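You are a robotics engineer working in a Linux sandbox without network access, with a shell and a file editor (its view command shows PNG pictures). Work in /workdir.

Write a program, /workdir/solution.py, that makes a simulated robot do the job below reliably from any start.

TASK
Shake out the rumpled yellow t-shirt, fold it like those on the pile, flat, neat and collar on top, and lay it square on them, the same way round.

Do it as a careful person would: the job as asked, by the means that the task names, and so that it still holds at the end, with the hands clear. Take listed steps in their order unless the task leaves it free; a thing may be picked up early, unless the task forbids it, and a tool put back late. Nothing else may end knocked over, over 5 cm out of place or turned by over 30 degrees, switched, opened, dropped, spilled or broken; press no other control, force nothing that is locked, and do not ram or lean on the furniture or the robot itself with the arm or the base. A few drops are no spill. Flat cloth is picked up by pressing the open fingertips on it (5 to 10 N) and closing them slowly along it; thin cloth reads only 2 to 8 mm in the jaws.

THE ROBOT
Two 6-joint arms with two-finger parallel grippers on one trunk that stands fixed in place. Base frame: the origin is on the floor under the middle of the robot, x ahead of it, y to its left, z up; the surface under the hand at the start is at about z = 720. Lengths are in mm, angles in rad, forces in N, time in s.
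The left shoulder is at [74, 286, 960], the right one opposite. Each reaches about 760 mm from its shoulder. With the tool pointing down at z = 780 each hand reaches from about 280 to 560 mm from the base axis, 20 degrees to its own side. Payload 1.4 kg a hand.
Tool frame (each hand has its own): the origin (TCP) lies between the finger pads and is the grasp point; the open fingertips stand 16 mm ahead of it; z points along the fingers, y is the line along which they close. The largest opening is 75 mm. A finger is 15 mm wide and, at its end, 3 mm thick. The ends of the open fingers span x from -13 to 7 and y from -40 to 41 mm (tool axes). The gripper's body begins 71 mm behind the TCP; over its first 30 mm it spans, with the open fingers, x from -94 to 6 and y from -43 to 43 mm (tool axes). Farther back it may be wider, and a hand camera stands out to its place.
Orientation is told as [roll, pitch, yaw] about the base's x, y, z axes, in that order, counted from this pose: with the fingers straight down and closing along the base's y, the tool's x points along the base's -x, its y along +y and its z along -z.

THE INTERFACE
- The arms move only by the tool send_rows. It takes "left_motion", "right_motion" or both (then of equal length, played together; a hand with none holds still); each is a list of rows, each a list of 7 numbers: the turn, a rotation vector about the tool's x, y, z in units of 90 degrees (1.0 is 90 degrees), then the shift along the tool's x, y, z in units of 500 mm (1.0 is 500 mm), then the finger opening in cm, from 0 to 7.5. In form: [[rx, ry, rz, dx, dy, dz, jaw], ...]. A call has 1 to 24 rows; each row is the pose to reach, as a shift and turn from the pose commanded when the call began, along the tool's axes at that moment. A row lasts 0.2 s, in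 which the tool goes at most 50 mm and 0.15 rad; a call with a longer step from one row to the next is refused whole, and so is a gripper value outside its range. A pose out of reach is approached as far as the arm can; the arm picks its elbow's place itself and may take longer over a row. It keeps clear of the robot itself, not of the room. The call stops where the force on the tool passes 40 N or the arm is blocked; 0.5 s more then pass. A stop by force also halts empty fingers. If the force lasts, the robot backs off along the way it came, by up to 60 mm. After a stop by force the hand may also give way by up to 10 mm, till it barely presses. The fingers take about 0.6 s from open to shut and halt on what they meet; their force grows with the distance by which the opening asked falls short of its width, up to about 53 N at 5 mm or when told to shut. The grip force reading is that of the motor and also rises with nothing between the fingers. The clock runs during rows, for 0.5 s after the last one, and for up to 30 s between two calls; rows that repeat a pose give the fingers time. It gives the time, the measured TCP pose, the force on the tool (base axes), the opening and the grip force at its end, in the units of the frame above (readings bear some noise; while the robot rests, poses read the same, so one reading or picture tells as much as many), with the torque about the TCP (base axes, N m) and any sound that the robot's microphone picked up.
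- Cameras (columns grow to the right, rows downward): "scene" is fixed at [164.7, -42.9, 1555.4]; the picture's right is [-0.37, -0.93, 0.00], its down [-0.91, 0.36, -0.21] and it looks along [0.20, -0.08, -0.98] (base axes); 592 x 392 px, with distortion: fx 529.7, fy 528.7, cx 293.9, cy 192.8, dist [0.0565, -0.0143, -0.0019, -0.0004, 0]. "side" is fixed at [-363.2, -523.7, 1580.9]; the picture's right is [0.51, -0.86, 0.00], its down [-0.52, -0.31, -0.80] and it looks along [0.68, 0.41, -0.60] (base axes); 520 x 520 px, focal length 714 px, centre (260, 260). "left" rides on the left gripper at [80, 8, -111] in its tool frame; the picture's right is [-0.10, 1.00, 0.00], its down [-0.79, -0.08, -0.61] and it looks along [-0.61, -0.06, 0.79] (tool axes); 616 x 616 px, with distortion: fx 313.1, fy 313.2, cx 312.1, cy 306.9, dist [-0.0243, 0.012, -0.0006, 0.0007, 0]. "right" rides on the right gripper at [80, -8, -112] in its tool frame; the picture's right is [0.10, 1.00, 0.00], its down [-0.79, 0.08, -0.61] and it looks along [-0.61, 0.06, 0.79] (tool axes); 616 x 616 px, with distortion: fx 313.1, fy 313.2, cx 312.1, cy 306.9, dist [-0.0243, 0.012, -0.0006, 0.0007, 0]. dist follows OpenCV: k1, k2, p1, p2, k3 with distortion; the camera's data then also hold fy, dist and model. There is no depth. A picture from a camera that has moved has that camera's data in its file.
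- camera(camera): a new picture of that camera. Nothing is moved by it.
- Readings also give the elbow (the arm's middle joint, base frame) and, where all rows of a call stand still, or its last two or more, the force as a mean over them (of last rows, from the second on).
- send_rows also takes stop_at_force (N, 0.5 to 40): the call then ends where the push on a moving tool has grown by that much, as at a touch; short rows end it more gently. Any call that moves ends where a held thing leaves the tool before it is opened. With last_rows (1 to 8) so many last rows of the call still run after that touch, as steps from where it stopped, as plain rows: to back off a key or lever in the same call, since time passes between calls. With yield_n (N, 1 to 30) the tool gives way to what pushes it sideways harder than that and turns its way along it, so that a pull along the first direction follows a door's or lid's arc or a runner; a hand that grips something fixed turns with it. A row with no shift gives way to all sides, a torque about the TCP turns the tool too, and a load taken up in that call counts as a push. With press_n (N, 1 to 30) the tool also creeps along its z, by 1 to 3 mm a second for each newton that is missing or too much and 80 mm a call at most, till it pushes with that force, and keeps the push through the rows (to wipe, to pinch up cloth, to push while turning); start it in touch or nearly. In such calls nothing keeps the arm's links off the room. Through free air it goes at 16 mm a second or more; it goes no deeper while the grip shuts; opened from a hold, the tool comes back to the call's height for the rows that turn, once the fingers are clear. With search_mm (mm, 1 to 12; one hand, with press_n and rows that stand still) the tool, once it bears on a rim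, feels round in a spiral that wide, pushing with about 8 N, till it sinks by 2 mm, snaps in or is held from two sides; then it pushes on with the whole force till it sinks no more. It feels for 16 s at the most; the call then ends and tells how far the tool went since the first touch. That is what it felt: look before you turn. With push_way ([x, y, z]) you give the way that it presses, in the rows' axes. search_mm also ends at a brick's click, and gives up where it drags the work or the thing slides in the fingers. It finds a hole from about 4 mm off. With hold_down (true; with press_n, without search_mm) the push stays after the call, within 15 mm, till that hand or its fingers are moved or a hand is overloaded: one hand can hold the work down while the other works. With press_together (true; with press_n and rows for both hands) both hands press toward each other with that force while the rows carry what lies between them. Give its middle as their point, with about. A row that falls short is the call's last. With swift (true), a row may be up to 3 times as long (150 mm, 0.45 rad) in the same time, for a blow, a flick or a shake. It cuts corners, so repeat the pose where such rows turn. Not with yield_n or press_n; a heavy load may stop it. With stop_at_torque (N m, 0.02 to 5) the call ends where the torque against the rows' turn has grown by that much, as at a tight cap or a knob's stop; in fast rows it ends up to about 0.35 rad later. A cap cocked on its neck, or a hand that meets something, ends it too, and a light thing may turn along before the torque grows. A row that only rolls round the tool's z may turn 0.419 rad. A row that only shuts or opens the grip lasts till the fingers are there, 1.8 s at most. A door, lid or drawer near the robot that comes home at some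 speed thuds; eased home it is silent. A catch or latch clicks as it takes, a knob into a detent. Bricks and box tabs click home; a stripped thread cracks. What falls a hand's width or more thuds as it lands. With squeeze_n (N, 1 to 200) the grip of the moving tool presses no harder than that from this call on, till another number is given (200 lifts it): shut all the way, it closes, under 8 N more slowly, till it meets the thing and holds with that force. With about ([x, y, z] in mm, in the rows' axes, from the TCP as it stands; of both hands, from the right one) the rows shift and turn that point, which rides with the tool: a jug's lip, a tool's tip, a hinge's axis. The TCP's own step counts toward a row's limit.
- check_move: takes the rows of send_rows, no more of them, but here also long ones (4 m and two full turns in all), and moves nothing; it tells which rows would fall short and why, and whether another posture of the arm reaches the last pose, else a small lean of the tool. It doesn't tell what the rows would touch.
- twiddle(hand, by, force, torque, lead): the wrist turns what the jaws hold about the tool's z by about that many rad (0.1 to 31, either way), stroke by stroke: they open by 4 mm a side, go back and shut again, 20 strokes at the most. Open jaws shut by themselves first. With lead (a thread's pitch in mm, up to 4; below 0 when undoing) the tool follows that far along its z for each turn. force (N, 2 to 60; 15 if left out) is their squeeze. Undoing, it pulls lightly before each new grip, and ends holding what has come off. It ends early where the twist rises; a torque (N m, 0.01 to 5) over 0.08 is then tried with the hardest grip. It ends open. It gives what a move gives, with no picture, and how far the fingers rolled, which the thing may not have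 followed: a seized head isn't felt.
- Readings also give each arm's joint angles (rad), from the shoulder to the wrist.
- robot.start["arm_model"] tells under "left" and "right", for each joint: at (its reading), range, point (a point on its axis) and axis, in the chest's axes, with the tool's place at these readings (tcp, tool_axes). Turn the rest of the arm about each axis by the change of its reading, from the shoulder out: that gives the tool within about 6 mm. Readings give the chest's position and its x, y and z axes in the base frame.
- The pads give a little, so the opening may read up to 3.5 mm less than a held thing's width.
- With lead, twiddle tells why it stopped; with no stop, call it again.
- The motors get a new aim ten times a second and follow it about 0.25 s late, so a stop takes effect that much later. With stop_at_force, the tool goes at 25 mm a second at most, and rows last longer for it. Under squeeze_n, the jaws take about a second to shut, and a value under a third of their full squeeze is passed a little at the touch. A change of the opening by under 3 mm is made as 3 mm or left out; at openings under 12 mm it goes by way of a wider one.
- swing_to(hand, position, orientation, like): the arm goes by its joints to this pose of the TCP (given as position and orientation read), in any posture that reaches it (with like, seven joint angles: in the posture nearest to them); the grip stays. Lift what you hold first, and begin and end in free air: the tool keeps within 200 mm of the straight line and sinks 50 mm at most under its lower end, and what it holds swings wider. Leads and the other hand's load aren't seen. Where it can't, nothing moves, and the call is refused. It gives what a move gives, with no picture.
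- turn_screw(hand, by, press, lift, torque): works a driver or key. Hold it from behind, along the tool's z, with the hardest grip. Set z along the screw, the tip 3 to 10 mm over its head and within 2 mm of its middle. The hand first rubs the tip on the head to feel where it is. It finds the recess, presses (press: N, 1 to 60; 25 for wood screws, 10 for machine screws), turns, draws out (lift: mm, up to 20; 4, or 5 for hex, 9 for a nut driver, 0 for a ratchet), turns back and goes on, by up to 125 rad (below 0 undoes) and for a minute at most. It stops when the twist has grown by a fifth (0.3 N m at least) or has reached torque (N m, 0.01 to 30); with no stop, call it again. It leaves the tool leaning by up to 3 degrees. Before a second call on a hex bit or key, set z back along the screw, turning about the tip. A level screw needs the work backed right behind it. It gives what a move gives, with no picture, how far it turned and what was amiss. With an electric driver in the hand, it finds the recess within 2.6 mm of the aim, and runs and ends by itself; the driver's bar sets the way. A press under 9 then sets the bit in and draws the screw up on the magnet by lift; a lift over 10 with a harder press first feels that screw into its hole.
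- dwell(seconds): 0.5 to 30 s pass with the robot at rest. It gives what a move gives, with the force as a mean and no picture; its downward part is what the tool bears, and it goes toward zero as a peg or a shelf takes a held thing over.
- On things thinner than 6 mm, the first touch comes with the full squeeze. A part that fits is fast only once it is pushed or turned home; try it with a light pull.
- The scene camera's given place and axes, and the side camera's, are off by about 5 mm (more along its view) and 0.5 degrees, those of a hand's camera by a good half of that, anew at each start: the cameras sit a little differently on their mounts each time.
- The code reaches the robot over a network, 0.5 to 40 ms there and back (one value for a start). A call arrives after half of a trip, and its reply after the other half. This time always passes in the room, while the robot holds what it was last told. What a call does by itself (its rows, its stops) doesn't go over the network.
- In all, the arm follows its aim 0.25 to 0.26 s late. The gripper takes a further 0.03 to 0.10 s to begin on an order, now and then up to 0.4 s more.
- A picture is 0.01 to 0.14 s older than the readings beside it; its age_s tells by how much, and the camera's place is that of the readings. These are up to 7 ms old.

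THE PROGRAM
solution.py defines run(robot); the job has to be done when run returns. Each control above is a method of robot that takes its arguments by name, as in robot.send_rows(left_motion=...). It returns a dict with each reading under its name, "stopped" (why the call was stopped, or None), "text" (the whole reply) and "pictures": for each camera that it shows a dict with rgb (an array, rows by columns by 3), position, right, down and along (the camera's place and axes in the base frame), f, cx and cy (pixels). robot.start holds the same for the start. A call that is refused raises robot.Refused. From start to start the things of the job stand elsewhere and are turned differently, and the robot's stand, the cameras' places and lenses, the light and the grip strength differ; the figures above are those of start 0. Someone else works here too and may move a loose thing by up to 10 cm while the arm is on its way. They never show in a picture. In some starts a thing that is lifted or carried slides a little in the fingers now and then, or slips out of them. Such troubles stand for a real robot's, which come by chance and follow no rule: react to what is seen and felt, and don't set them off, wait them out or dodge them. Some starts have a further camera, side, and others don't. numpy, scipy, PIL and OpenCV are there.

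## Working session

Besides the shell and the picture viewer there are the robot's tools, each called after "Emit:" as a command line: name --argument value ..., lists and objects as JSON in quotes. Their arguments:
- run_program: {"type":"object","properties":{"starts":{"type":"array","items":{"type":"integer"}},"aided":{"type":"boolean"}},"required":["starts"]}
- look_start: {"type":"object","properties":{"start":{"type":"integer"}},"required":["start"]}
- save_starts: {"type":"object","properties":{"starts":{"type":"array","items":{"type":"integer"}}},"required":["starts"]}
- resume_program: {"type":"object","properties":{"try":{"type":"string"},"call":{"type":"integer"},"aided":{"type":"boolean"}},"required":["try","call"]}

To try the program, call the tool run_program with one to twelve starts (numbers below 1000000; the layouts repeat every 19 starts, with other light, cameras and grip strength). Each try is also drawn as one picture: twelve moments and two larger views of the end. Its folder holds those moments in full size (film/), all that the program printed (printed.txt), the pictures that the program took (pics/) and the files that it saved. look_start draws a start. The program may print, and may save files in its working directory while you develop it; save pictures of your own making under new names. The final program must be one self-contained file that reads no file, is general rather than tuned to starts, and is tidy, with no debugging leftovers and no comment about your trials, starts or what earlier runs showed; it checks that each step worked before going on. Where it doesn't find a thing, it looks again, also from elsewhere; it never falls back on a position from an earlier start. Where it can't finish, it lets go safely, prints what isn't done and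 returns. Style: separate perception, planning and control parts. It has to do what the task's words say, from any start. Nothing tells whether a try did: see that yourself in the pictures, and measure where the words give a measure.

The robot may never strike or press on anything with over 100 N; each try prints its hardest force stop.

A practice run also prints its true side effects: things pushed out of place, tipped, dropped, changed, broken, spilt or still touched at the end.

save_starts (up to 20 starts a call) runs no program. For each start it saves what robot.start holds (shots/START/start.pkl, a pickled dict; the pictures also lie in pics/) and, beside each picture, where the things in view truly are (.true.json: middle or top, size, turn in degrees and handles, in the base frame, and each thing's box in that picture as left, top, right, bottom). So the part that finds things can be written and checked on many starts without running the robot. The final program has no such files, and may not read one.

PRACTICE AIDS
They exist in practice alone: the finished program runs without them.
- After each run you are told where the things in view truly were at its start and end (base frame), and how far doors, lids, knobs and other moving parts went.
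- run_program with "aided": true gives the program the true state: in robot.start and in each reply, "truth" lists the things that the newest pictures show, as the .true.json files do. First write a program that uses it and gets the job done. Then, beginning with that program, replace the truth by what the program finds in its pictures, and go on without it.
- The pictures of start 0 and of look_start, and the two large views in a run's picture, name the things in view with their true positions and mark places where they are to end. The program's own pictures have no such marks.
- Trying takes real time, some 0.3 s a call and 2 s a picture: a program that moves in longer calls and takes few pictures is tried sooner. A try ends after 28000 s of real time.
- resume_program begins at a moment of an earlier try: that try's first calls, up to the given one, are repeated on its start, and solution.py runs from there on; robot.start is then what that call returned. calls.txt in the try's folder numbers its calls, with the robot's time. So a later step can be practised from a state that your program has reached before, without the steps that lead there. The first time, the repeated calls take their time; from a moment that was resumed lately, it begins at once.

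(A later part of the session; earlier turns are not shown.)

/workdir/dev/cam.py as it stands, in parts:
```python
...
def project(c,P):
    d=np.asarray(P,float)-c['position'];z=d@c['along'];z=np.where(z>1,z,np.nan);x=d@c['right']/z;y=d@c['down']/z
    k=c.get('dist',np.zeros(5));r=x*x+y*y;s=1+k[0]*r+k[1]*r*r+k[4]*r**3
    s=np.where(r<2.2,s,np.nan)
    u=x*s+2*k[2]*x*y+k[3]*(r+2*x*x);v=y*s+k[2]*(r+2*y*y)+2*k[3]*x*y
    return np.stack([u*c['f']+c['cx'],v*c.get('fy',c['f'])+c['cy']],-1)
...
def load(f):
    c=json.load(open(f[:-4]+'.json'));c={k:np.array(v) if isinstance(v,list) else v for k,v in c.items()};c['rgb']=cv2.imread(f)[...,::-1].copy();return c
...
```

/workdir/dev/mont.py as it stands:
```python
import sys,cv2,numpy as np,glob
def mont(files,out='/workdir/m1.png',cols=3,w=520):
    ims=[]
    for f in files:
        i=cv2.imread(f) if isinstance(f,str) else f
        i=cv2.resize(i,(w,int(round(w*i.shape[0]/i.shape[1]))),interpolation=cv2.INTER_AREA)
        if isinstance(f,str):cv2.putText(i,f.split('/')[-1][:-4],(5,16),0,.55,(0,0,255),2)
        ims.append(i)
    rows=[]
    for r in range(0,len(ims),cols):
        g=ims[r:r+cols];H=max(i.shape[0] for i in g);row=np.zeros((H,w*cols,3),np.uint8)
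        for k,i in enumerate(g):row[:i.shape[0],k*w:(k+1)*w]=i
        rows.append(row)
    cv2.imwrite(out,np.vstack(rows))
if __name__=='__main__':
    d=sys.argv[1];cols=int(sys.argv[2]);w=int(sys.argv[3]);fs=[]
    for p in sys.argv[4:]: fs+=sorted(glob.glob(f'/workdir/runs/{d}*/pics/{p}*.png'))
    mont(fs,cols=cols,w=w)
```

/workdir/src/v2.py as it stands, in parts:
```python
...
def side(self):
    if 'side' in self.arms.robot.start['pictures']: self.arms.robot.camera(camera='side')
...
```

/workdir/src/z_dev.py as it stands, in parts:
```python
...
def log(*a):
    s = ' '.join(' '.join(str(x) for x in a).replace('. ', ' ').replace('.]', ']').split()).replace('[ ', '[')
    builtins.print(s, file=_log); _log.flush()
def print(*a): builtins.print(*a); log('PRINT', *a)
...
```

```bash
cd /workdir/src; cat z_dev.py v1.py; cat ../dev/sm.sh; cat ../dev/pk.py; cat ../dev/sd.py; cat ../dev/st.py
```

```text
# ======================= development harness (not part of the final program)
import builtins, time, traceback, functools
_log = open('log.txt', 'w'); _T0 = time.time(); _N = [0]; _STEP = ['start']
def log(*a):
    s = ' '.join(' '.join(str(x) for x in a).replace('. ', ' ').replace('.]', ']').split()).replace('[ ', '[')
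    builtins.print(s, file=_log); _log.flush()
def print(*a): builtins.print(*a); log('PRINT', *a)
Frame.__repr__ = lambda s: f'F({s.origin[0]:.0f},{s.origin[1]:.0f},{s.yaw:.1f})'
if 'Lie' in globals(): Lie.__repr__ = lambda s: f'Lie{int(s.halved)} {s.frame} e{s.near_edge:.0f} m{s.misfit:.3f} fl{s.flower.round()}'
class _Robot:
    def __init__(s, r): s._r = r; s.start = r.start; s.Refused = r.Refused
    def __getattr__(s, k):
        f = getattr(s._r, k)
        def g(**a):
            r = f(**a); _N[0] += 1
            if k == 'camera':
                t = r.get('truth') or []
                sh = [x for x in t if x['name'] == 'yellow t-shirt']; pl = [x for x in t if x['name'].startswith('folded')]
                log('PIC', _N[0], a['camera'], _STEP[-1], *(str([v for q, v in x.items() if q in ('centre', 'top_z', 'own_corners', 'neck', 'yaw')]).replace('.0', '').replace(', ', ',') for x in sh + pl))
            elif k == 'check_move':
                if 'short' in r['text']: log('  chk', r['text'][:140])
            else:
                ex = [l for l in r['text'].split('\n') if not l.startswith(('left_', 'right_', 'chest', 'time', 'left joints', 'right joints', 'stops so far'))]
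                if ex: log('  !', _N[0], *([np.round(r[h+'_wrist_force']) for h in HANDS] if r.get('stopped') else []), ' '.join(ex).replace('hand out of reach, approached as far as the arm can', '')[:200])
            return r
        return g
def _say(s, tag, hs=HANDS):
    l = s.reply; o = f"  [{_N[0]}] t={l['time']:.0f} {tag}"
    for h in hs:
        c, y, ln = s.state(h)
        o += f" |{h[0]} {s.tip(h).round()} y{y:.0f} l{ln.round()} d{(s.tip(h)-c).round()} F{np.round(l[h+'_wrist_force'])} w{l[h+'_grip_width']} {l[h+'_finger_force']:.0f}"
    log(o)
def _after(cls, name, fn):
    f = getattr(cls, name)
    def g(s, *a, **k):
        r = f(s, *a, **k); fn(s, r, *a, **k); return r
    setattr(cls, name, g)
_after(Arms, 'press', lambda s, r, h, *a: _say(s, 'press', [h]))
_after(Arms, 'rise', lambda s, r, h, *a: _say(s, 'rose', [h]))
_after(Arms, 'move', lambda s, r, ways, **k: _say(s, 'mv') if len(ways) == 2 and s.holding else None)
def _step(name):
    f = getattr(Job, name)
    def g(s, *a, **k):
        _STEP.append(name); log('>', _N[0], name, *[x for x in a if not isinstance(x, (np.ndarray, TopView, dict, list))], 'real', round(time.time() - _T0))
        try: return f(s, *a, **k)
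        except Failed as e: log('FAILED', name, e); raise
        finally: _STEP.pop()
    setattr(Job, name, g)
for _n in list(vars(Job)):
    if _n in ('find_pile', 'see_shirt', 'spread', 'hang_and_lay', 'shake_and_halve', 'fold_sides', 'check_packet', 'slide_pile', 'fetch_pile', 'return_pile'): _step(_n)
def _logged(name, fmt):
    f = globals()[name]
    def g(*a, **k):
        r = f(*a, **k); log('  =', name, fmt(r)); return r
    globals()[name] = g
_logged('fit_pile', lambda r: f'{r[0]} m{r[1]:.3f} s{r[2]:.2f}'); _logged('read_lie', str); _logged('has_moved', str)
_P = Packet.__init__
def _pi(s, *a): _P(s, *a); log('  = packet', s.low.round(), s.high.round(), 'fl', s.flower if s.flower is None else s.flower.round(), 'sides', np.round(s.sides).tolist())
Packet.__init__ = _pi
_after(Arms, 'move', lambda s, r, ways, **k: log('  z', round(s.tip('right')[2] - 720), round(s.reply['right_wrist_force'][1])) if _STEP[-1] == 'slide_pile' and k.get('step') in (15, 20) else None)
_logged('fit_outline', lambda r: f'{r[0]} m{r[1]:.2f} face{r[2]}'); _logged('edge_grasp', lambda r: r and ({h: p.round() for h, p in r[0].items()}, r[1])); _logged('corner_grasp', lambda r: {h: p.round() for h, p in r.items()})
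_after(Job, 'refine_pile', lambda s, r, v: log('  = refined_pile', s.pile))
def _peek(s):
    s.arms.robot.camera(camera='scene')
    if 'side' in s.arms.robot.start['pictures']: s.arms.robot.camera(camera='side')
Job.peek = _peek
_run = run
def run(robot):
    if 'setup' in globals(): setup(robot)
    try: _run(_Robot(robot))
    except Exception: log(traceback.format_exc()); raise
    r = _Robot(robot); _STEP.append('end')
    for c in robot.start['pictures']:
        if c in ('scene', 'side'): r.camera(camera=c)

def setup(robot):
    import os
    s = int(os.getcwd().split('_start')[-1])
    globals().update(VARS.get(s, {})); log('V', s, VARS.get(s))
Job.return_pile = lambda s: None
A = dict(TAG='A', DESCENT=[(-35, 245), (45, 182), (125, 160)])
B = dict(TAG='B', LIFT=(90, 190), RISE=[(90, 225), (-5, 255)], DESCENT=[(-25, 192), (40, 168), (125, 160)])
VARS = {**{s: A for s in (249, 250, 253, 257, 262, 263)}, **{s: B for s in (251, 252, 254, 267, 279, 264)}, 1: globals()[__import__('os').environ.get('V', 'A')]}
cd /workdir/runs; for r in $1_*; do echo $r $(head -1 $r/log.txt | grep -o "'TAG': '[A-Z0-9]*'" | cut -c9-10) $(sed -n '/fold_sides/,$p' $r/log.txt | grep -e rose | awk '{printf "%s%s/%s ", $4, $(NF-1),$NF}') $(grep -h "fold_sides Lie" $r/log.txt | awk '{print $5,$6,$7}') $(grep -h -c -e leant -e "other arm" $r/log.txt); done
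import glob,re,sys
from cam import *
from mont import mont
# pk.py run cols w [all] : packets drawn in the true pile's frame (top shirt), ticks each 25 mm
ims=[];w=int(sys.argv[3])
for r in sorted(glob.glob('/workdir/runs/'+sys.argv[1]),key=lambda r:(r.split('_start')[0],int(r.split('start')[-1]))):
    L=open(r+'/log.txt').read().split('\n');ii=[i for i,l in enumerate(L) if l.startswith('PIC') and ' scene ' in l]
    fs=sorted(glob.glob(r+'/pics/*scene.png'));fs=fs[len(fs)-len(ii):];name=r.split('start')[-1]
    tag=re.search(r"'TAG': '(\w+)'",L[0]);tag=tag[1] if tag else ''
    for i,f in zip(ii,fs):
        if 'check_packet' not in L[i] and not('end' in sys.argv and ' end ' in L[i]): continue
        m=re.search(r'\[\[(\d+),(-?\d+),751\],(-?\d+)\]',L[i])
        if not m: continue
        x,y,a=map(float,m.groups());a=np.radians(a+90);k=w/300;c=load(f)
        U,V=np.meshgrid(150-np.arange(w)/k,150-np.arange(w)/k,indexing='ij')
        P=np.stack([x+U*np.cos(a)-V*np.sin(a),y+U*np.sin(a)+V*np.cos(a),U*0+778],-1)
        uv=np.nan_to_num(project(c,P),nan=-10).astype(np.float32)
        im=cv2.remap(np.ascontiguousarray(c['rgb'][...,::-1]),uv[...,0],uv[...,1],cv2.INTER_CUBIC)
        cv2.rectangle(im,(int((150-94.5)*k),int((150-114.5)*k)),(int((150+94.5)*k),int((150+114.5)*k)),(255,255,255),1)
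        for t in range(25,300,25): cv2.line(im,(int(t*k),0),(int(t*k),5),(255,255,255));cv2.line(im,(0,int(t*k)),(5,int(t*k)),(255,255,255))
        cv2.putText(im,name+' '+tag,(8,w-6),0,.5,(255,255,255),1);ims.append(im)
mont(ims,cols=int(sys.argv[2]),w=w)
import glob,sys,re
from cam import *
from mont import mont
# sd.py run idx cols w starts... : side pictures cropped round the pile
ims=[];w=int(sys.argv[4])
for s in sys.argv[5:]:
  for idx in sys.argv[2].split(','):
    fs=sorted(glob.glob(f'/workdir/runs/{sys.argv[1]}_start{s}/pics/*side.png'))
    if len(fs)<=int(idx): continue
    c=load(fs[int(idx)]);p=project(c,np.array([390.,-150,840]));r=230*c['f']/((np.array([390.,-150,840])-c['position'])@c['along'])
    k=w/2/r;i=cv2.warpAffine(np.ascontiguousarray(c['rgb'][...,::-1]),np.array([[k,0,w/2-k*p[0]],[0,k,w/2-k*p[1]]]),(w,w),flags=cv2.INTER_CUBIC)
    cv2.putText(i,s,(5,20),0,.7,(0,0,255),2); ims.append(i)
mont(ims,cols=int(sys.argv[3]),w=w)
import glob,re,sys
from cam import *
from mont import mont
# st.py run cols w what... ; H halved lie, R after right fold, P packet, N every see_shirt, E end
ims=[];w=int(sys.argv[3])
for r in sorted(glob.glob('/workdir/runs/'+sys.argv[1]),key=lambda r:(r.split('_start')[0],int(r.split('start')[-1]))):
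    L=open(r+'/log.txt').read().split('\n');ii=[i for i,l in enumerate(L) if l.startswith('PIC') and ' scene ' in l]
    fs=sorted(glob.glob(r+'/pics/*scene.png'));fs=fs[len(fs)-len(ii):];name=r.split('start')[-1]
    for what in sys.argv[4:]:
        got=[]
        for i,f in zip(ii,fs):
            nx=' '.join(L[i+1:i+2]);im=None
            pl=[l for l in L[:i] if 'fit_pile' in l]
            c=[float(x) for x in re.search(r'F\((.*?)\)',pl[-1])[1].split(',')] if pl else None
            if what in 'HG' and ('Lie1' in nx or 'lie None' in nx) or what=='N' and 'see_shirt' in L[i] or what=='X' and 'lie None' in nx:
                Y=(-330,350) if what!='H' else (-230,350)
                im=top(load(f),z=728,y=Y,x=(150,730) if what in 'NX' else (230,600),mm=(Y[1]-Y[0])/w,grid=False)
            if what=='P' and 'packet' in nx or what=='R' and 'on pile' in nx:
                Y=(c[1]-150,c[1]+150) if what=='P' else (c[1]-150,c[1]+320);k=w/(Y[1]-Y[0])
                im=top(load(f),z=780,y=Y,x=(int(c[0])-150,int(c[0])+150),mm=1/k,grid=False);a=np.radians(c[2])
                P=np.array([(-114,-94),(114,-94),(114,94),(-114,94)])@np.array([[np.cos(a),np.sin(a)],[-np.sin(a),np.cos(a)]])
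                cv2.polylines(im,[(np.c_[Y[1]-c[1]-P[:,1],150-P[:,0]]*k).astype(np.int32)],True,(255,255,255))
            if im is not None: cv2.putText(im,name+' '+what,(3,im.shape[0]-6),0,.5,(255,255,255),1);got.append(im)
        if what=='H':got=got[:1]
        if what=='G':got=got[1:2]
        ims+=got or ([np.zeros((20,w,3),np.uint8)] if len(sys.argv)>5 else [])
mont(ims,cols=int(sys.argv[2]),w=w)
```

```bash
cd /workdir/dev; bash sm.sh 029; python3 pk.py '029_*' 6 310; cp /workdir/m1.png /workdir/m2.png; python3 st.py '029_*' 6 310 H
```

```text
029_start249 A' |rw5.0/50 |lw6.5/13 F(45,74,2.3) e214 m0.005 0
029_start250 A' |rw6.2/33 |lw6.8/28 F(41,101,1.1) e212 m0.003 0
029_start251 B' |rw6.1/22 |lw6.3/17 F(43,110,-0.1) e197 m0.010 0
029_start252 B' |rw6.1/20 |lw6.5/17 F(44,100,0.1) e211 m0.011 0
029_start253 A' |rw5.3/58 |lw6.2/16 F(42,95,2.4) e204 m0.025 0
029_start254 B' |rw5.4/35 |lw6.5/16 F(50,113,-0.0) e204 m0.012 0
029_start257 A' |rw4.5/60 |lw5.3/59 F(65,145,-10.3) e215 m0.019 0
029_start262 A' |rw3.2/22 |lw6.4/16 F(55,74,4.7) e218 m0.010 0
029_start263 A' |rw4.6/53 |lw6.2/20 F(73,113,-1.5) e205 m0.015 0
029_start264 B' |rw5.1/58 |lw5.8/35 F(47,111,0.0) e209 m0.005 0
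029_start267 B' |rw5.0/55 |lw6.8/37 F(43,98,1.7) e212 m0.010 0
029_start279 B' |rw4.6/58 |lw6.5/23 F(42,110,0.0) e216 m0.007 0
```

View /workdir/m2.png

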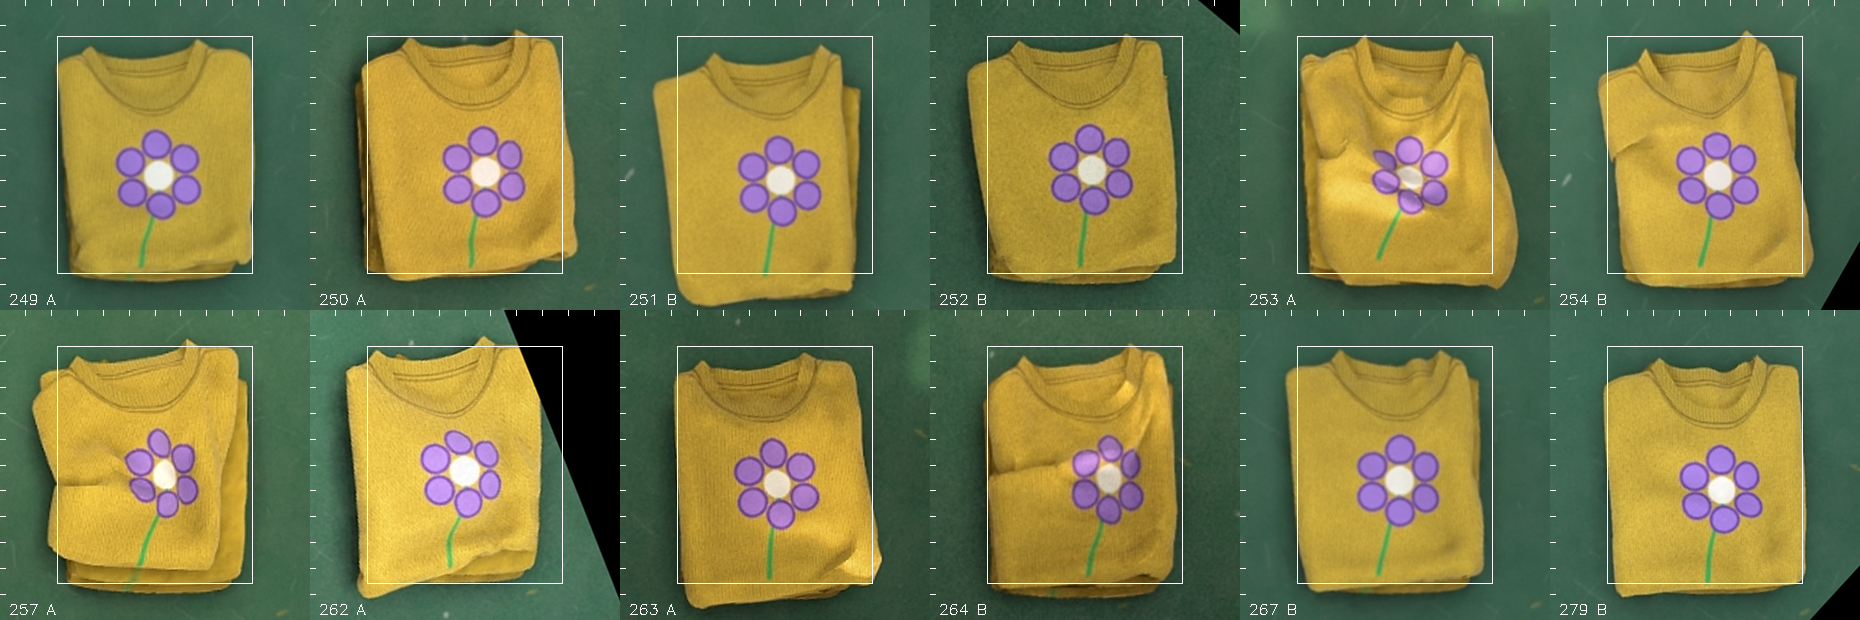

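View /workdir/m1.png

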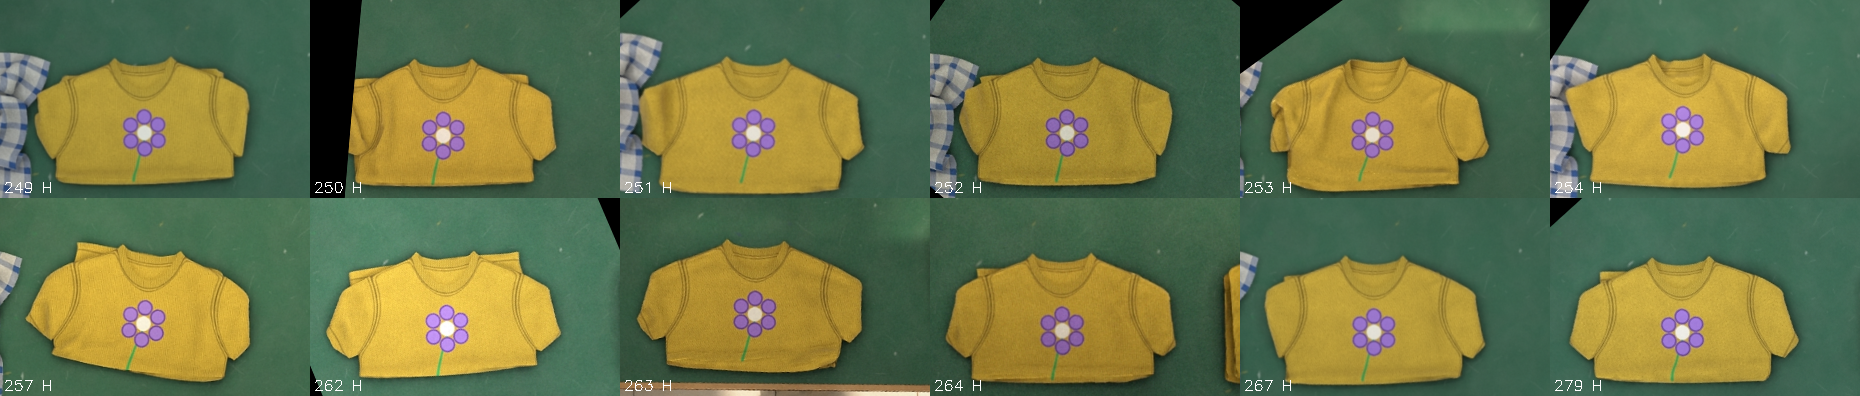

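```bash
cd /workdir/dev; for s in 249 250 251 252 253 254 257 262 263 264 267 279; do echo -n "$s:$(ls /workdir/runs/029_start$s/pics/*side.png 2>/dev/null| wc -l) "; done; echo; cat /workdir/runs/029_start264/log.txt | cut -c1-260 | sed -n '1,200p' | grep -v "^  z" | head -90
```

```text
249:4 250:4 251:4 252:4 253:4 254:4 257:4 262:4 263:4 264:4 267:4 279:4 
V 264 {'TAG': 'B', 'LIFT': (90, 190), 'RISE': [(90, 225), (-5, 255)], 'DESCENT': [(-25, 192), (40, 168), (125, 160)]}
> 1 find_pile real 2
PIC 3 right find_pile [[460,110,722],728,[[221,266,722],[236,-67,722],[586,-137,723],[563,368,723]],[663,119,722]] [[371,-288,751],-89] [[369,-285,730],-91]
= fit_pile F(369,-284,0.1) m0.005 s0.92
= fit_pile F(473,-494,-0.7) m0.041 s0.06
= fit_pile F(838,-109,-4.9) m0.000 s0.12
> 3 see_shirt real 5
PIC 4 scene see_shirt [[460,110,722],728,[[221,266,722],[236,-67,722],[586,-137,723],[563,368,723]],[663,119,722]] [[371,-288,751],-89] [[369,-285,730],-91]
= read_lie Lie0 F(229,103,2.8) e0 m0.007 fl[310 0]
> 4 shake_and_halve Lie0 F(229,103,2.8) e0 m0.007 fl[310 0] real 7
PIC 6 scene shake_and_halve [[460,110,722],728,[[221,266,722],[236,-67,722],[586,-137,723],[563,368,723]],[663,119,722]] [[371,-288,751],-89] [[369,-285,730],-91]
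= has_moved False
[8] t=10 press |l [435 254 722] y-87 l[-0 -0] d[1 1 -2] F[-2 0 7] w44.9 0
[10] t=16 rose |l [436 256 732] y-87 l[-0 -0] d[2 3 0] F[1 0 -1] w4.4 17
[13] t=22 press |r [450 -27 723] y93 l[-0 -0] d[2 -0 -1] F[-2 -1 5] w44.9 0
[15] t=25 rose |r [448 -28 727] y93 l[-0 -0] d[0 -2 0] F[-2 -2 1] w3.1 58
[16] t=30 mv |l [636 243 992] y-90 l[-30 8] d[-4 0 2] F[2 -2 1] w4.4 17 |r [638 -41 990] y90 l[-40 -18] d[-2 2 0] F[-2 1 -0] w2.7 58
[17] t=34 mv |l [272 243 739] y-90 l[-0 -0] d[-0 0 1] F[2 -0 -1] w4.1 16 |r [276 -40 742] y90 l[-0 -0] d[4 3 4] F[1 1 -0] w2.7 58
> 19 see_shirt real 627
PIC 20 scene see_shirt [[361,100,727],747,[[461,253,722],[424,-21,721],[391,-59,721],[371,269,721]],[479,102,722]] [[371,-288,751],-89] [[369,-285,730],-91]
= read_lie Lie1 F(47,105,-0.0) e209 m0.004 fl[307 0]
> 20 fetch_pile Lie1 F(47,105,-0.0) e209 m0.004 fl[307 0] real 629
PIC 22 right fetch_pile [[361,100,727],747,[[461,253,722],[424,-21,721],[391,-59,721],[371,269,721]],[479,102,722]] [[371,-288,751],-89] [[369,-285,730],-91]
= fit_pile F(373,-289,0.0) m0.020 s0.37
> 22 slide_pile F(375,-155,0.0) real 636
PIC 24 right slide_pile [[361,100,727],747,[[461,253,722],[424,-21,721],[391,-59,721],[371,269,721]],[479,102,722]] [[371,-288,751],-89] [[369,-285,730],-91]
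= fit_pile F(375,-285,1.6) m0.012 s0.37
z 10 -1
z 9 -2
z 10 0
z 9 -2
PIC 32 right slide_pile [[361,103,728],754,[[461,253,722],[424,-19,722],[387,-33,722],[371,269,721]],[479,102,722]] [[371,-156,751],-91] [[368,-157,730],-91]
= fit_pile F(373,-154,0.4) m0.012 s0.37
> 32 see_shirt real 671
PIC 34 scene see_shirt [[361,103,728],754,[[461,253,722],[424,-19,722],[387,-33,722],[371,269,721]],[479,102,722]] [[371,-156,751],-91] [[368,-157,730],-91]
= read_lie Lie1 F(47,111,0.0) e209 m0.005 fl[307 -5]
= fit_pile F(368,-159,-1.0) m0.106 s0.99
= refined_pile F(369,-157,-1.0)
> 34 fold_sides Lie1 F(47,111,0.0) e209 m0.005 fl[307 -5] real 676
PIC 36 scene fold_sides [[361,103,728],754,[[461,253,722],[424,-19,722],[387,-33,722],[371,269,721]],[479,102,722]] [[371,-156,751],-91] [[368,-157,730],-91]
= has_moved False
[39] t=65 press |r [447 24 725] y0 l[-4 -0] d[1 1 -3] F[-1 -1 6] w50.0 0
[41] t=68 rose |r [449 27 728] y0 l[-4 -0] d[2 4 0] F[5 4 1] w5.1 58
[45] t=75 press |l [305 18 725] y0 l[-0 -0] d[1 -1 -3] F[-0 2 5] w52.0 0
[47] t=77 rose |l [304 18 735] y0 l[-0 -0] d[-0 -0 0] F[2 -1 -1] w5.8 35
[48] t=81 mv |l [305 -240 1020] y-1 l[-12 36] d[11 -1 3] F[4 -4 0] w5.1 58 |r [439 -269 1013] y-1 l[-12 -32] d[-10 8 -4] F[-4 3 -1] w4.8 58
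PIC 49 scene fold_sides [[365,-243,919],1030,[[455,-295,803],[451,-273,939],[381,-281,863],[411,-173,765]],[472,-259,962]] [[371,-156,751],-91] [[368,-157,730],-91]
PIC 50 side fold_sides [[365,-242,919],1030,[[455,-294,803],[451,-273,939],[382,-279,862],[412,-173,765]],[472,-259,962]] [[371,-156,751],-91] [[368,-157,730],-91]
[51] t=83 mv |l [308 -20 924] y-1 l[-4 4] d[10 -9 2] F[3 -4 0] w5.1 58 |r [443 -48 923] y-1 l[-0 -32] d[-10 1 1] F[-4 1 -1] w4.8 58
PIC 52 scene fold_sides [[360,-51,846],943,[[440,-141,771],[451,-54,850],[374,-88,789],[396,-157,763]],[471,-30,870]] [[371,-156,751],-91] [[368,-157,730],-91]
PIC 53 side fold_sides [[359,-51,846],943,[[440,-141,771],[450,-54,850],[374,-88,789],[396,-157,763]],[471,-30,870]] [[371,-156,751],-91] [[368,-157,730],-91]
[54] t=86 mv |l [300 -226 793] y-1 l[-12 26] d[5 5 5] F[-0 4 1] w5.1 58 |r [446 -205 791] y-1 l[4 -16] d[-5 3 3] F[-4 -0 0] w4.8 58
> 58 check_packet real 1315
PIC 59 scene check_packet [[358,-149,777],808,[[437,-149,763],[451,-148,764],[373,-96,777],[396,-158,763]],[470,-150,768]] [[371,-156,751],-91] [[368,-157,730],-91]
= packet [-126 -87] [115 101] fl [-14 -14] sides [[95.0, -85.0], [98.0, -85.0], [101.0, -82.0]]
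PIC 60 scene end [[358,-149,777],808,[[437,-149,763],[451,-148,764],[373,-96,777],[396,-158,763]],[470,-150,768]] [[371,-156,751],-91] [[368,-157,730],-91]
PIC 61 side end [[358,-149,777],808,[[437,-149,763],[451,-148,764],[373,-96,777],[396,-158,763]],[470,-150,768]] [[371,-156,751],-91] [[368,-157,730],-91]
```

```bash
cd /workdir/dev; python3 sd.py 029 1,2 6 320 264 254 253 251 252 267 279 249 250
```

```text
(no output)
```

View /workdir/m1.png

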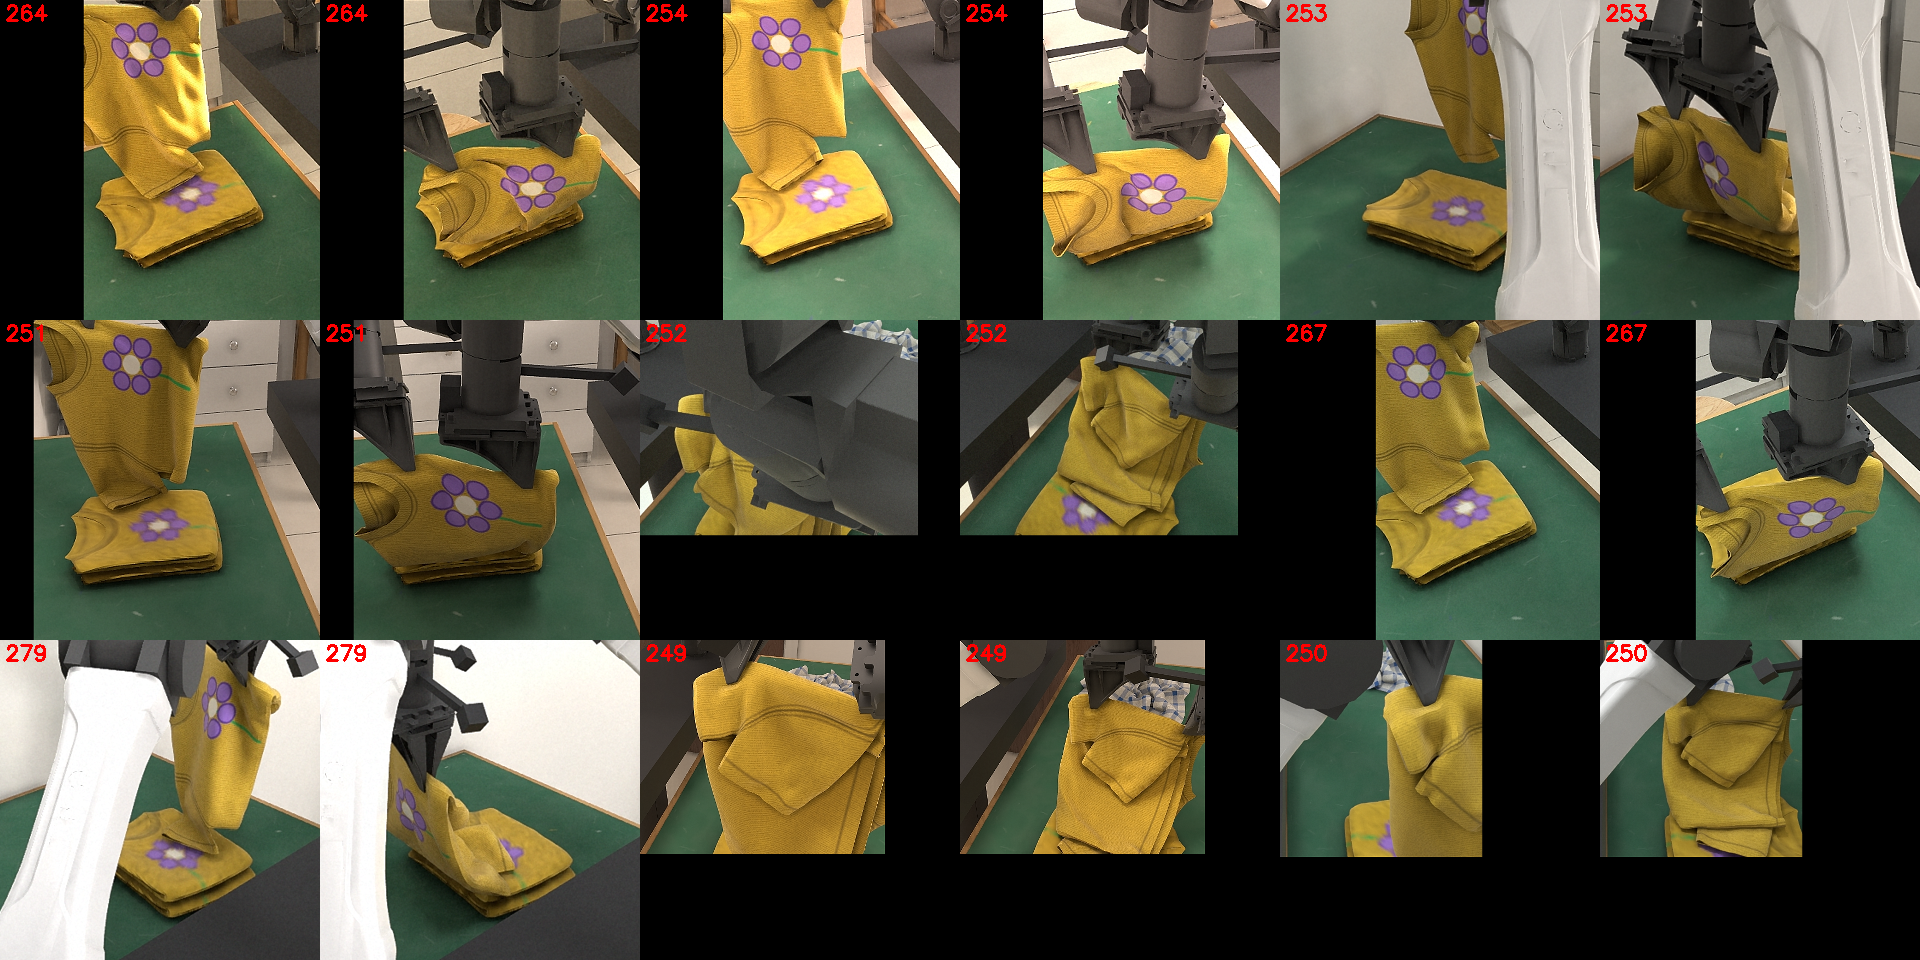

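```bash
cd /workdir/dev; for r in 023 024 025 026 027 028 029; do echo $r $(grep -l "check_packet" /workdir/runs/${r}_*/log.txt | wc -l) $(grep -h -m1 "^V" /workdir/runs/${r}_*/log.txt | head -1 | cut -c1-100); done; cat cam.py; python3 pk.py '02[678]_*' 9 215
```

```text
023 0
024 7 V 170 {'STEPS': 3}
025 0
026 10 V 193 {'MODE': 'P'}
027 0
028 12 V 229 {'TAG': 'F1'}
029 12 V 249 {'TAG': 'A', 'DESCENT': [(-35, 245), (45, 182), (125, 160)]}
import numpy as np,cv2
def project(c,P):
    d=np.asarray(P,float)-c['position'];z=d@c['along'];z=np.where(z>1,z,np.nan);x=d@c['right']/z;y=d@c['down']/z
    k=c.get('dist',np.zeros(5));r=x*x+y*y;s=1+k[0]*r+k[1]*r*r+k[4]*r**3
    s=np.where(r<2.2,s,np.nan)
    u=x*s+2*k[2]*x*y+k[3]*(r+2*x*x);v=y*s+k[2]*(r+2*y*y)+2*k[3]*x*y
    return np.stack([u*c['f']+c['cx'],v*c.get('fy',c['f'])+c['cy']],-1)
def top(c,z=722,x=(100,860),y=(-700,750),mm=1.,grid=True):
    X,Y=np.meshgrid(np.arange(x[1],x[0],-mm),np.arange(y[1],y[0],-mm),indexing='ij')
    uv=np.nan_to_num(project(c,np.stack([X,Y,X*0+z],-1)),nan=-10).astype(np.float32)
    im=cv2.remap(np.ascontiguousarray(c['rgb'][...,::-1]),uv[...,0],uv[...,1],cv2.INTER_LINEAR)
    if grid:
        for a in range(int(np.ceil(x[0]/100)*100),x[1],100):
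            r=int((x[1]-a)/mm);cv2.putText(im,str(a),(0,r),0,.4,(0,0,255),1)
            for b in range(int(np.ceil(y[0]/100)*100),y[1],100):
                k=int((y[1]-b)/mm);cv2.drawMarker(im,(k,r),(0,0,255),0,7);cv2.putText(im,str(b),(k-10,12),0,.4,(0,0,255),1)
    return im
import json,glob
def load(f):
    c=json.load(open(f[:-4]+'.json'));c={k:np.array(v) if isinstance(v,list) else v for k,v in c.items()};c['rgb']=cv2.imread(f)[...,::-1].copy();return c
def pics(run,kind='scene'): return sorted(glob.glob(f'/workdir/runs/{run}/pics/*{kind}.png'))grep: /workdir/runs/023_*/log.txt: No such file or directory
grep: /workdir/runs/023_*/log.txt: No such file or directory
```

View /workdir/m1.png

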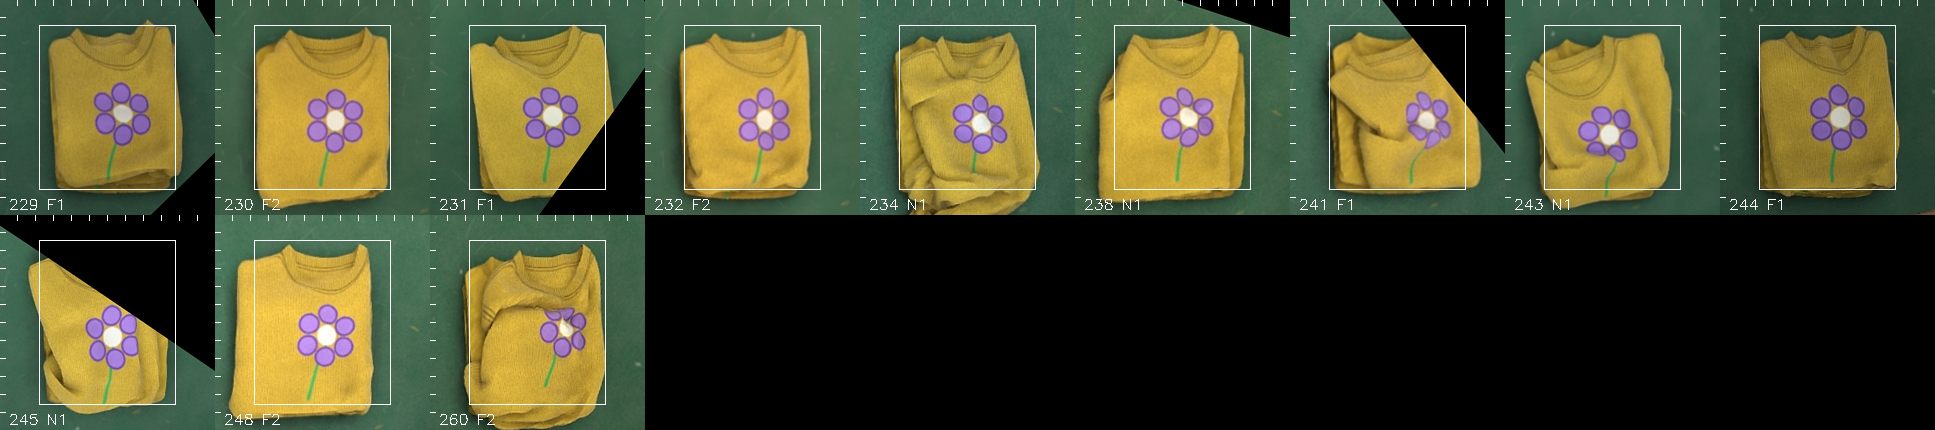

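```bash
cd /workdir/runs/029_start264/pics; ls; python3 -c "
import cv2,glob,numpy as np
f=sorted(glob.glob('*right.png'));cv2.imwrite('/workdir/m1.png',np.hstack([cv2.imread(x) for x in f[:3]]))"
```

```text
000_left.json
000_left.png
000_right.json
000_right.png
000_scene.json
000_scene.png
000_side.json
000_side.png
003_right.json
003_right.png
004_scene.json
004_scene.png
006_scene.json
006_scene.png
024_scene.json
024_scene.png
026_right.json
026_right.png
029_right.json
029_right.png
038_right.json
038_right.png
040_scene.json
040_scene.png
042_scene.json
042_scene.png
058_scene.json
058_scene.png
059_side.json
059_side.png
061_scene.json
061_scene.png
062_side.json
062_side.png
069_scene.json
069_scene.png
070_scene.json
070_scene.png
071_side.json
071_side.png
```

View /workdir/m1.png

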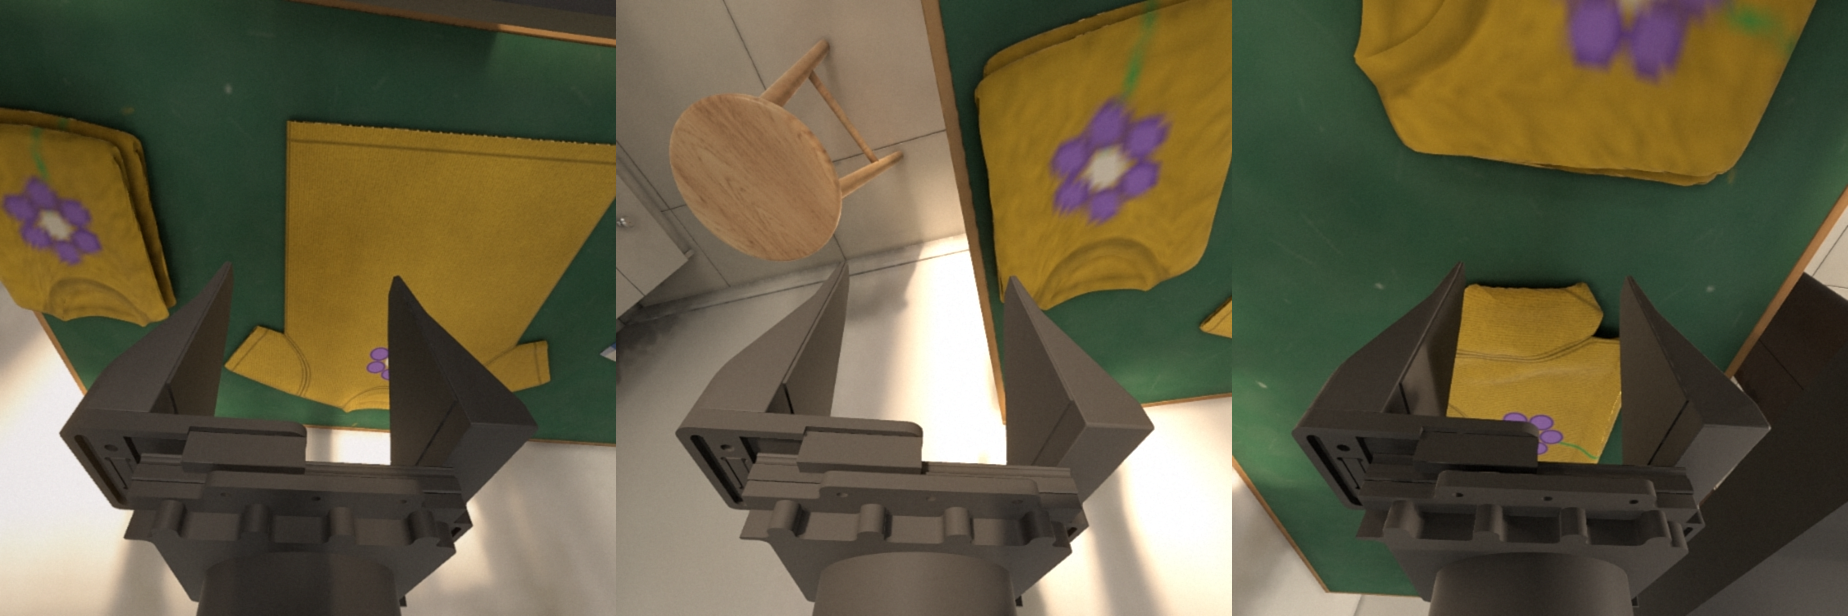

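```bash
cd /workdir/runs; for r in 028_* 029_*; do echo $r $(grep "check_packet \[" $r/log.txt | cut -d' ' -f5-6); done; python3 - <<'E'
import json,glob
f=sorted(glob.glob('/workdir/runs/029_start264/*'));print(f)
E
ls /workdir/shots | head -3; cat /workdir/shots/0/pics/*scene*.true.json 2>/dev/null | head -c 1500
```

```text
028_start229 [[372,-204,778],811,[[451,-211,763],[452,-205,773],[380,-151,794],[419,-207,762]],[481,-214,768]] [[388,-205,751],-94]
028_start230 [[358,-196,775],799,[[408,-196,769],[412,-166,777],[393,-148,773],[388,-226,762]],[484,-213,763]] [[385,-198,751],-92]
028_start231 [[357,-209,774],798,[[430,-176,768],[434,-232,766],[389,-159,772],[393,-228,762]],[477,-196,763]] [[373,-198,751],-89]
028_start232 [[410,-195,776],806,[[487,-183,763],[491,-201,764],[427,-142,772],[446,-203,762]],[521,-211,763]] [[424,-201,751],-92]
028_start234 [[330,-210,770],822,[[309,-247,763],[210,-117,722],[354,-169,772],[447,-223,763]],[484,-237,763]] [[391,-214,751],-95]
028_start238 [[373,-186,774],805,[[423,-143,766],[414,-149,794],[429,-160,766],[419,-208,763]],[494,-213,763]] [[388,-220,751],-94]
028_start241 [[364,-209,779],825,[[446,-176,763],[435,-207,766],[381,-160,790],[391,-211,762]],[466,-197,764]] [[387,-202,751],-96]
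028_start243 [[354,-188,777],815,[[421,-190,763],[445,-241,779],[426,-186,770],[342,-205,762]],[451,-146,766]] [[372,-194,751],-89]
028_start244 [[402,-198,775],807,[[490,-192,765],[471,-200,772],[426,-140,771],[431,-219,763]],[520,-213,767]] [[419,-195,751],-100]
028_start245 [[370,-143,781],818,[[450,-158,772],[423,-141,787],[390,-128,783],[437,-150,762]],[482,-140,763]] [[375,-158,751],-91]
028_start248 [[363,-186,773],797,[[424,-165,770],[419,-192,776],[387,-121,771],[397,-182,762]],[486,-228,763]] [[387,-204,751],-94]
028_start260 [[354,-204,779],812,[[346,-231,763],[382,-160,793],[388,-180,781],[404,-202,763]],[490,-243,763]] [[391,-207,751],-96]
029_start249 [[372,-180,775],804,[[441,-202,763],[472,-210,763],[401,-148,776],[380,-211,762]],[483,-170,763]] [[385,-177,751],-93]
029_start250 [[362,-162,774],808,[[439,-155,763],[457,-167,763],[373,-116,771],[391,-197,763]],[480,-160,772]] [[374,-155,751],-90]
029_start251 [[404,-146,774],800,[[473,-131,768],[475,-149,769],[432,-87,770],[453,-181,763]],[529,-160,763]] [[422,-157,751],-92]
029_start252 [[360,-156,774],800,[[443,-131,763],[426,-188,778],[380,-97,773],[408,-159,763]],[475,-156,763]] [[367,-163,751],-90]
029_start253 [[374,-176,776],812,[[458,-170,768],[428,-179,770],[342,-151,780],[462,-209,763]],[497,-189,763]] [[393,-164,751],-95]
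029_start254 [[372,-156,777],804,[[464,-137,771],[427,-148,782],[367,-101,772],[429,-182,762]],[494,-152,763]] [[388,-157,751],-93]
029_start257 [[390,-153,777],815,[[484,-121,763],[476,-166,767],[442,-107,770],[418,-188,768]],[490,-158,770]] [[388,-177,751],-93]
029_start262 [[351,-139,778],807,[[372,-168,772],[364,-83,770],[393,-104,772],[359,-166,762]],[471,-135,763]] [[371,-159,751],-89]
029_start263 [[407,-158,774],802,[[474,-143,764],[475,-165,768],[439,-108,772],[432,-208,763]],[531,-138,763]] [[424,-157,751],-89]
029_start264 [[358,-149,777],808,[[437,-149,763],[451,-148,764],[373,-96,777],[396,-158,763]],[470,-150,768]] [[371,-156,751],-91]
029_start267 [[369,-154,775],803,[[455,-152,763],[453,-157,763],[368,-92,771],[419,-182,762]],[483,-175,763]] [[387,-163,751],-95]
029_start279 [[371,-161,774],801,[[460,-133,763],[458,-167,763],[395,-116,770],[406,-176,762]],[486,-175,769]] [[391,-160,751],-95]
['/workdir/runs/029_start264/calls.txt', '/workdir/runs/029_start264/film', '/workdir/runs/029_start264/film.png', '/workdir/runs/029_start264/log.txt', '/workdir/runs/029_start264/pics', '/workdir/runs/029_start264/printed.txt', '/workdir/runs/029_start264/solution.py']
0
1
10
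{"time_s": 0.0, "things": [{"name": "yellow t-shirt", "centre": [422.0, -74.0, 722.0], "corners": [[525.0, -332.0, 723.0], [548.0, 173.0, 723.0], [198.0, 103.0, 722.0], [183.0, -230.0, 722.0]], "top_z": 728.0, "own_corners": [[198.0, 103.0, 722.0], [183.0, -230.0, 722.0], [525.0, -332.0, 723.0], [548.0, 173.0, 723.0]], "lies_open": 1.0, "neck": [625.0, -83.0, 722.0], "box": [99, 25, 408, 322]}, {"name": "folded yellow t-shirt", "centre": [371.0, -488.0, 751.0], "size": [189.0, 229.0, 21.0], "yaw": -89.0, "tilt": 0, "foot_top_z": [741.0, 762.0], "box": [437, 14, 564, 161]}, {"name": "folded yellow t-shirt", "centre": [369.0, -485.0, 730.0], "size": [189.0, 229.0, 21.0], "yaw": -91.0, "tilt": 0, "foot_top_z": [718.0, 742.0], "box": [433, 59, 540, 168]}, {"name": "checked tea towel", "centre": [364.0, 360.0, 733.0], "corners": [[487.0, 214.0, 721.0], [517.0, 467.0, 721.0], [239.0, 479.0, 721.0], [203.0, 254.0, 721.0]], "top_z": 767.0, "own_corners": [[203.0, 254.0, 721.0], [487.0, 214.0, 721.0], [517.0, 467.0, 721.0], [239.0, 479.0, 721.0]], "lies_open": 0.48, "box": [-15, 190, 104, 395]}]}
```

```bash
cd /workdir/dev; cat > se.py <<'E'
import glob,sys,re
from cam import *
from mont import mont
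# se.py run cols w starts... : last side picture cropped round the packet
ims=[];w=int(sys.argv[3])
for s in sys.argv[4:]:
    r=glob.glob(f'/workdir/runs/{sys.argv[1]}_start{s}')[0];fs=sorted(glob.glob(r+'/pics/*side.png'))
    if not fs: continue
    m=re.findall(r'\[\[(\d+),(-?\d+),751\],(-?\d+)\]',open(r+'/log.txt').read())[-1];P=np.array([float(m[0]),float(m[1]),765])
    c=load(fs[-1]);p=project(c,P);r=165*c['f']/((P-c['position'])@c['along'])
    k=w/2/r;i=cv2.warpAffine(np.ascontiguousarray(c['rgb'][...,::-1]),np.array([[k,0,w/2-k*p[0]],[0,k,w/2-k*p[1]]]),(w,w),flags=cv2.INTER_CUBIC)
    cv2.putText(i,s+' '+str(np.round(c['position']-P,-1).astype(int)),(5,20),0,.6,(0,0,255),2); ims.append(i)
mont(ims,cols=int(sys.argv[2]),w=w)
E
python3 se.py 029 4 440 249 250 251 252 254 264 267 279
```

```text
(no output)
```

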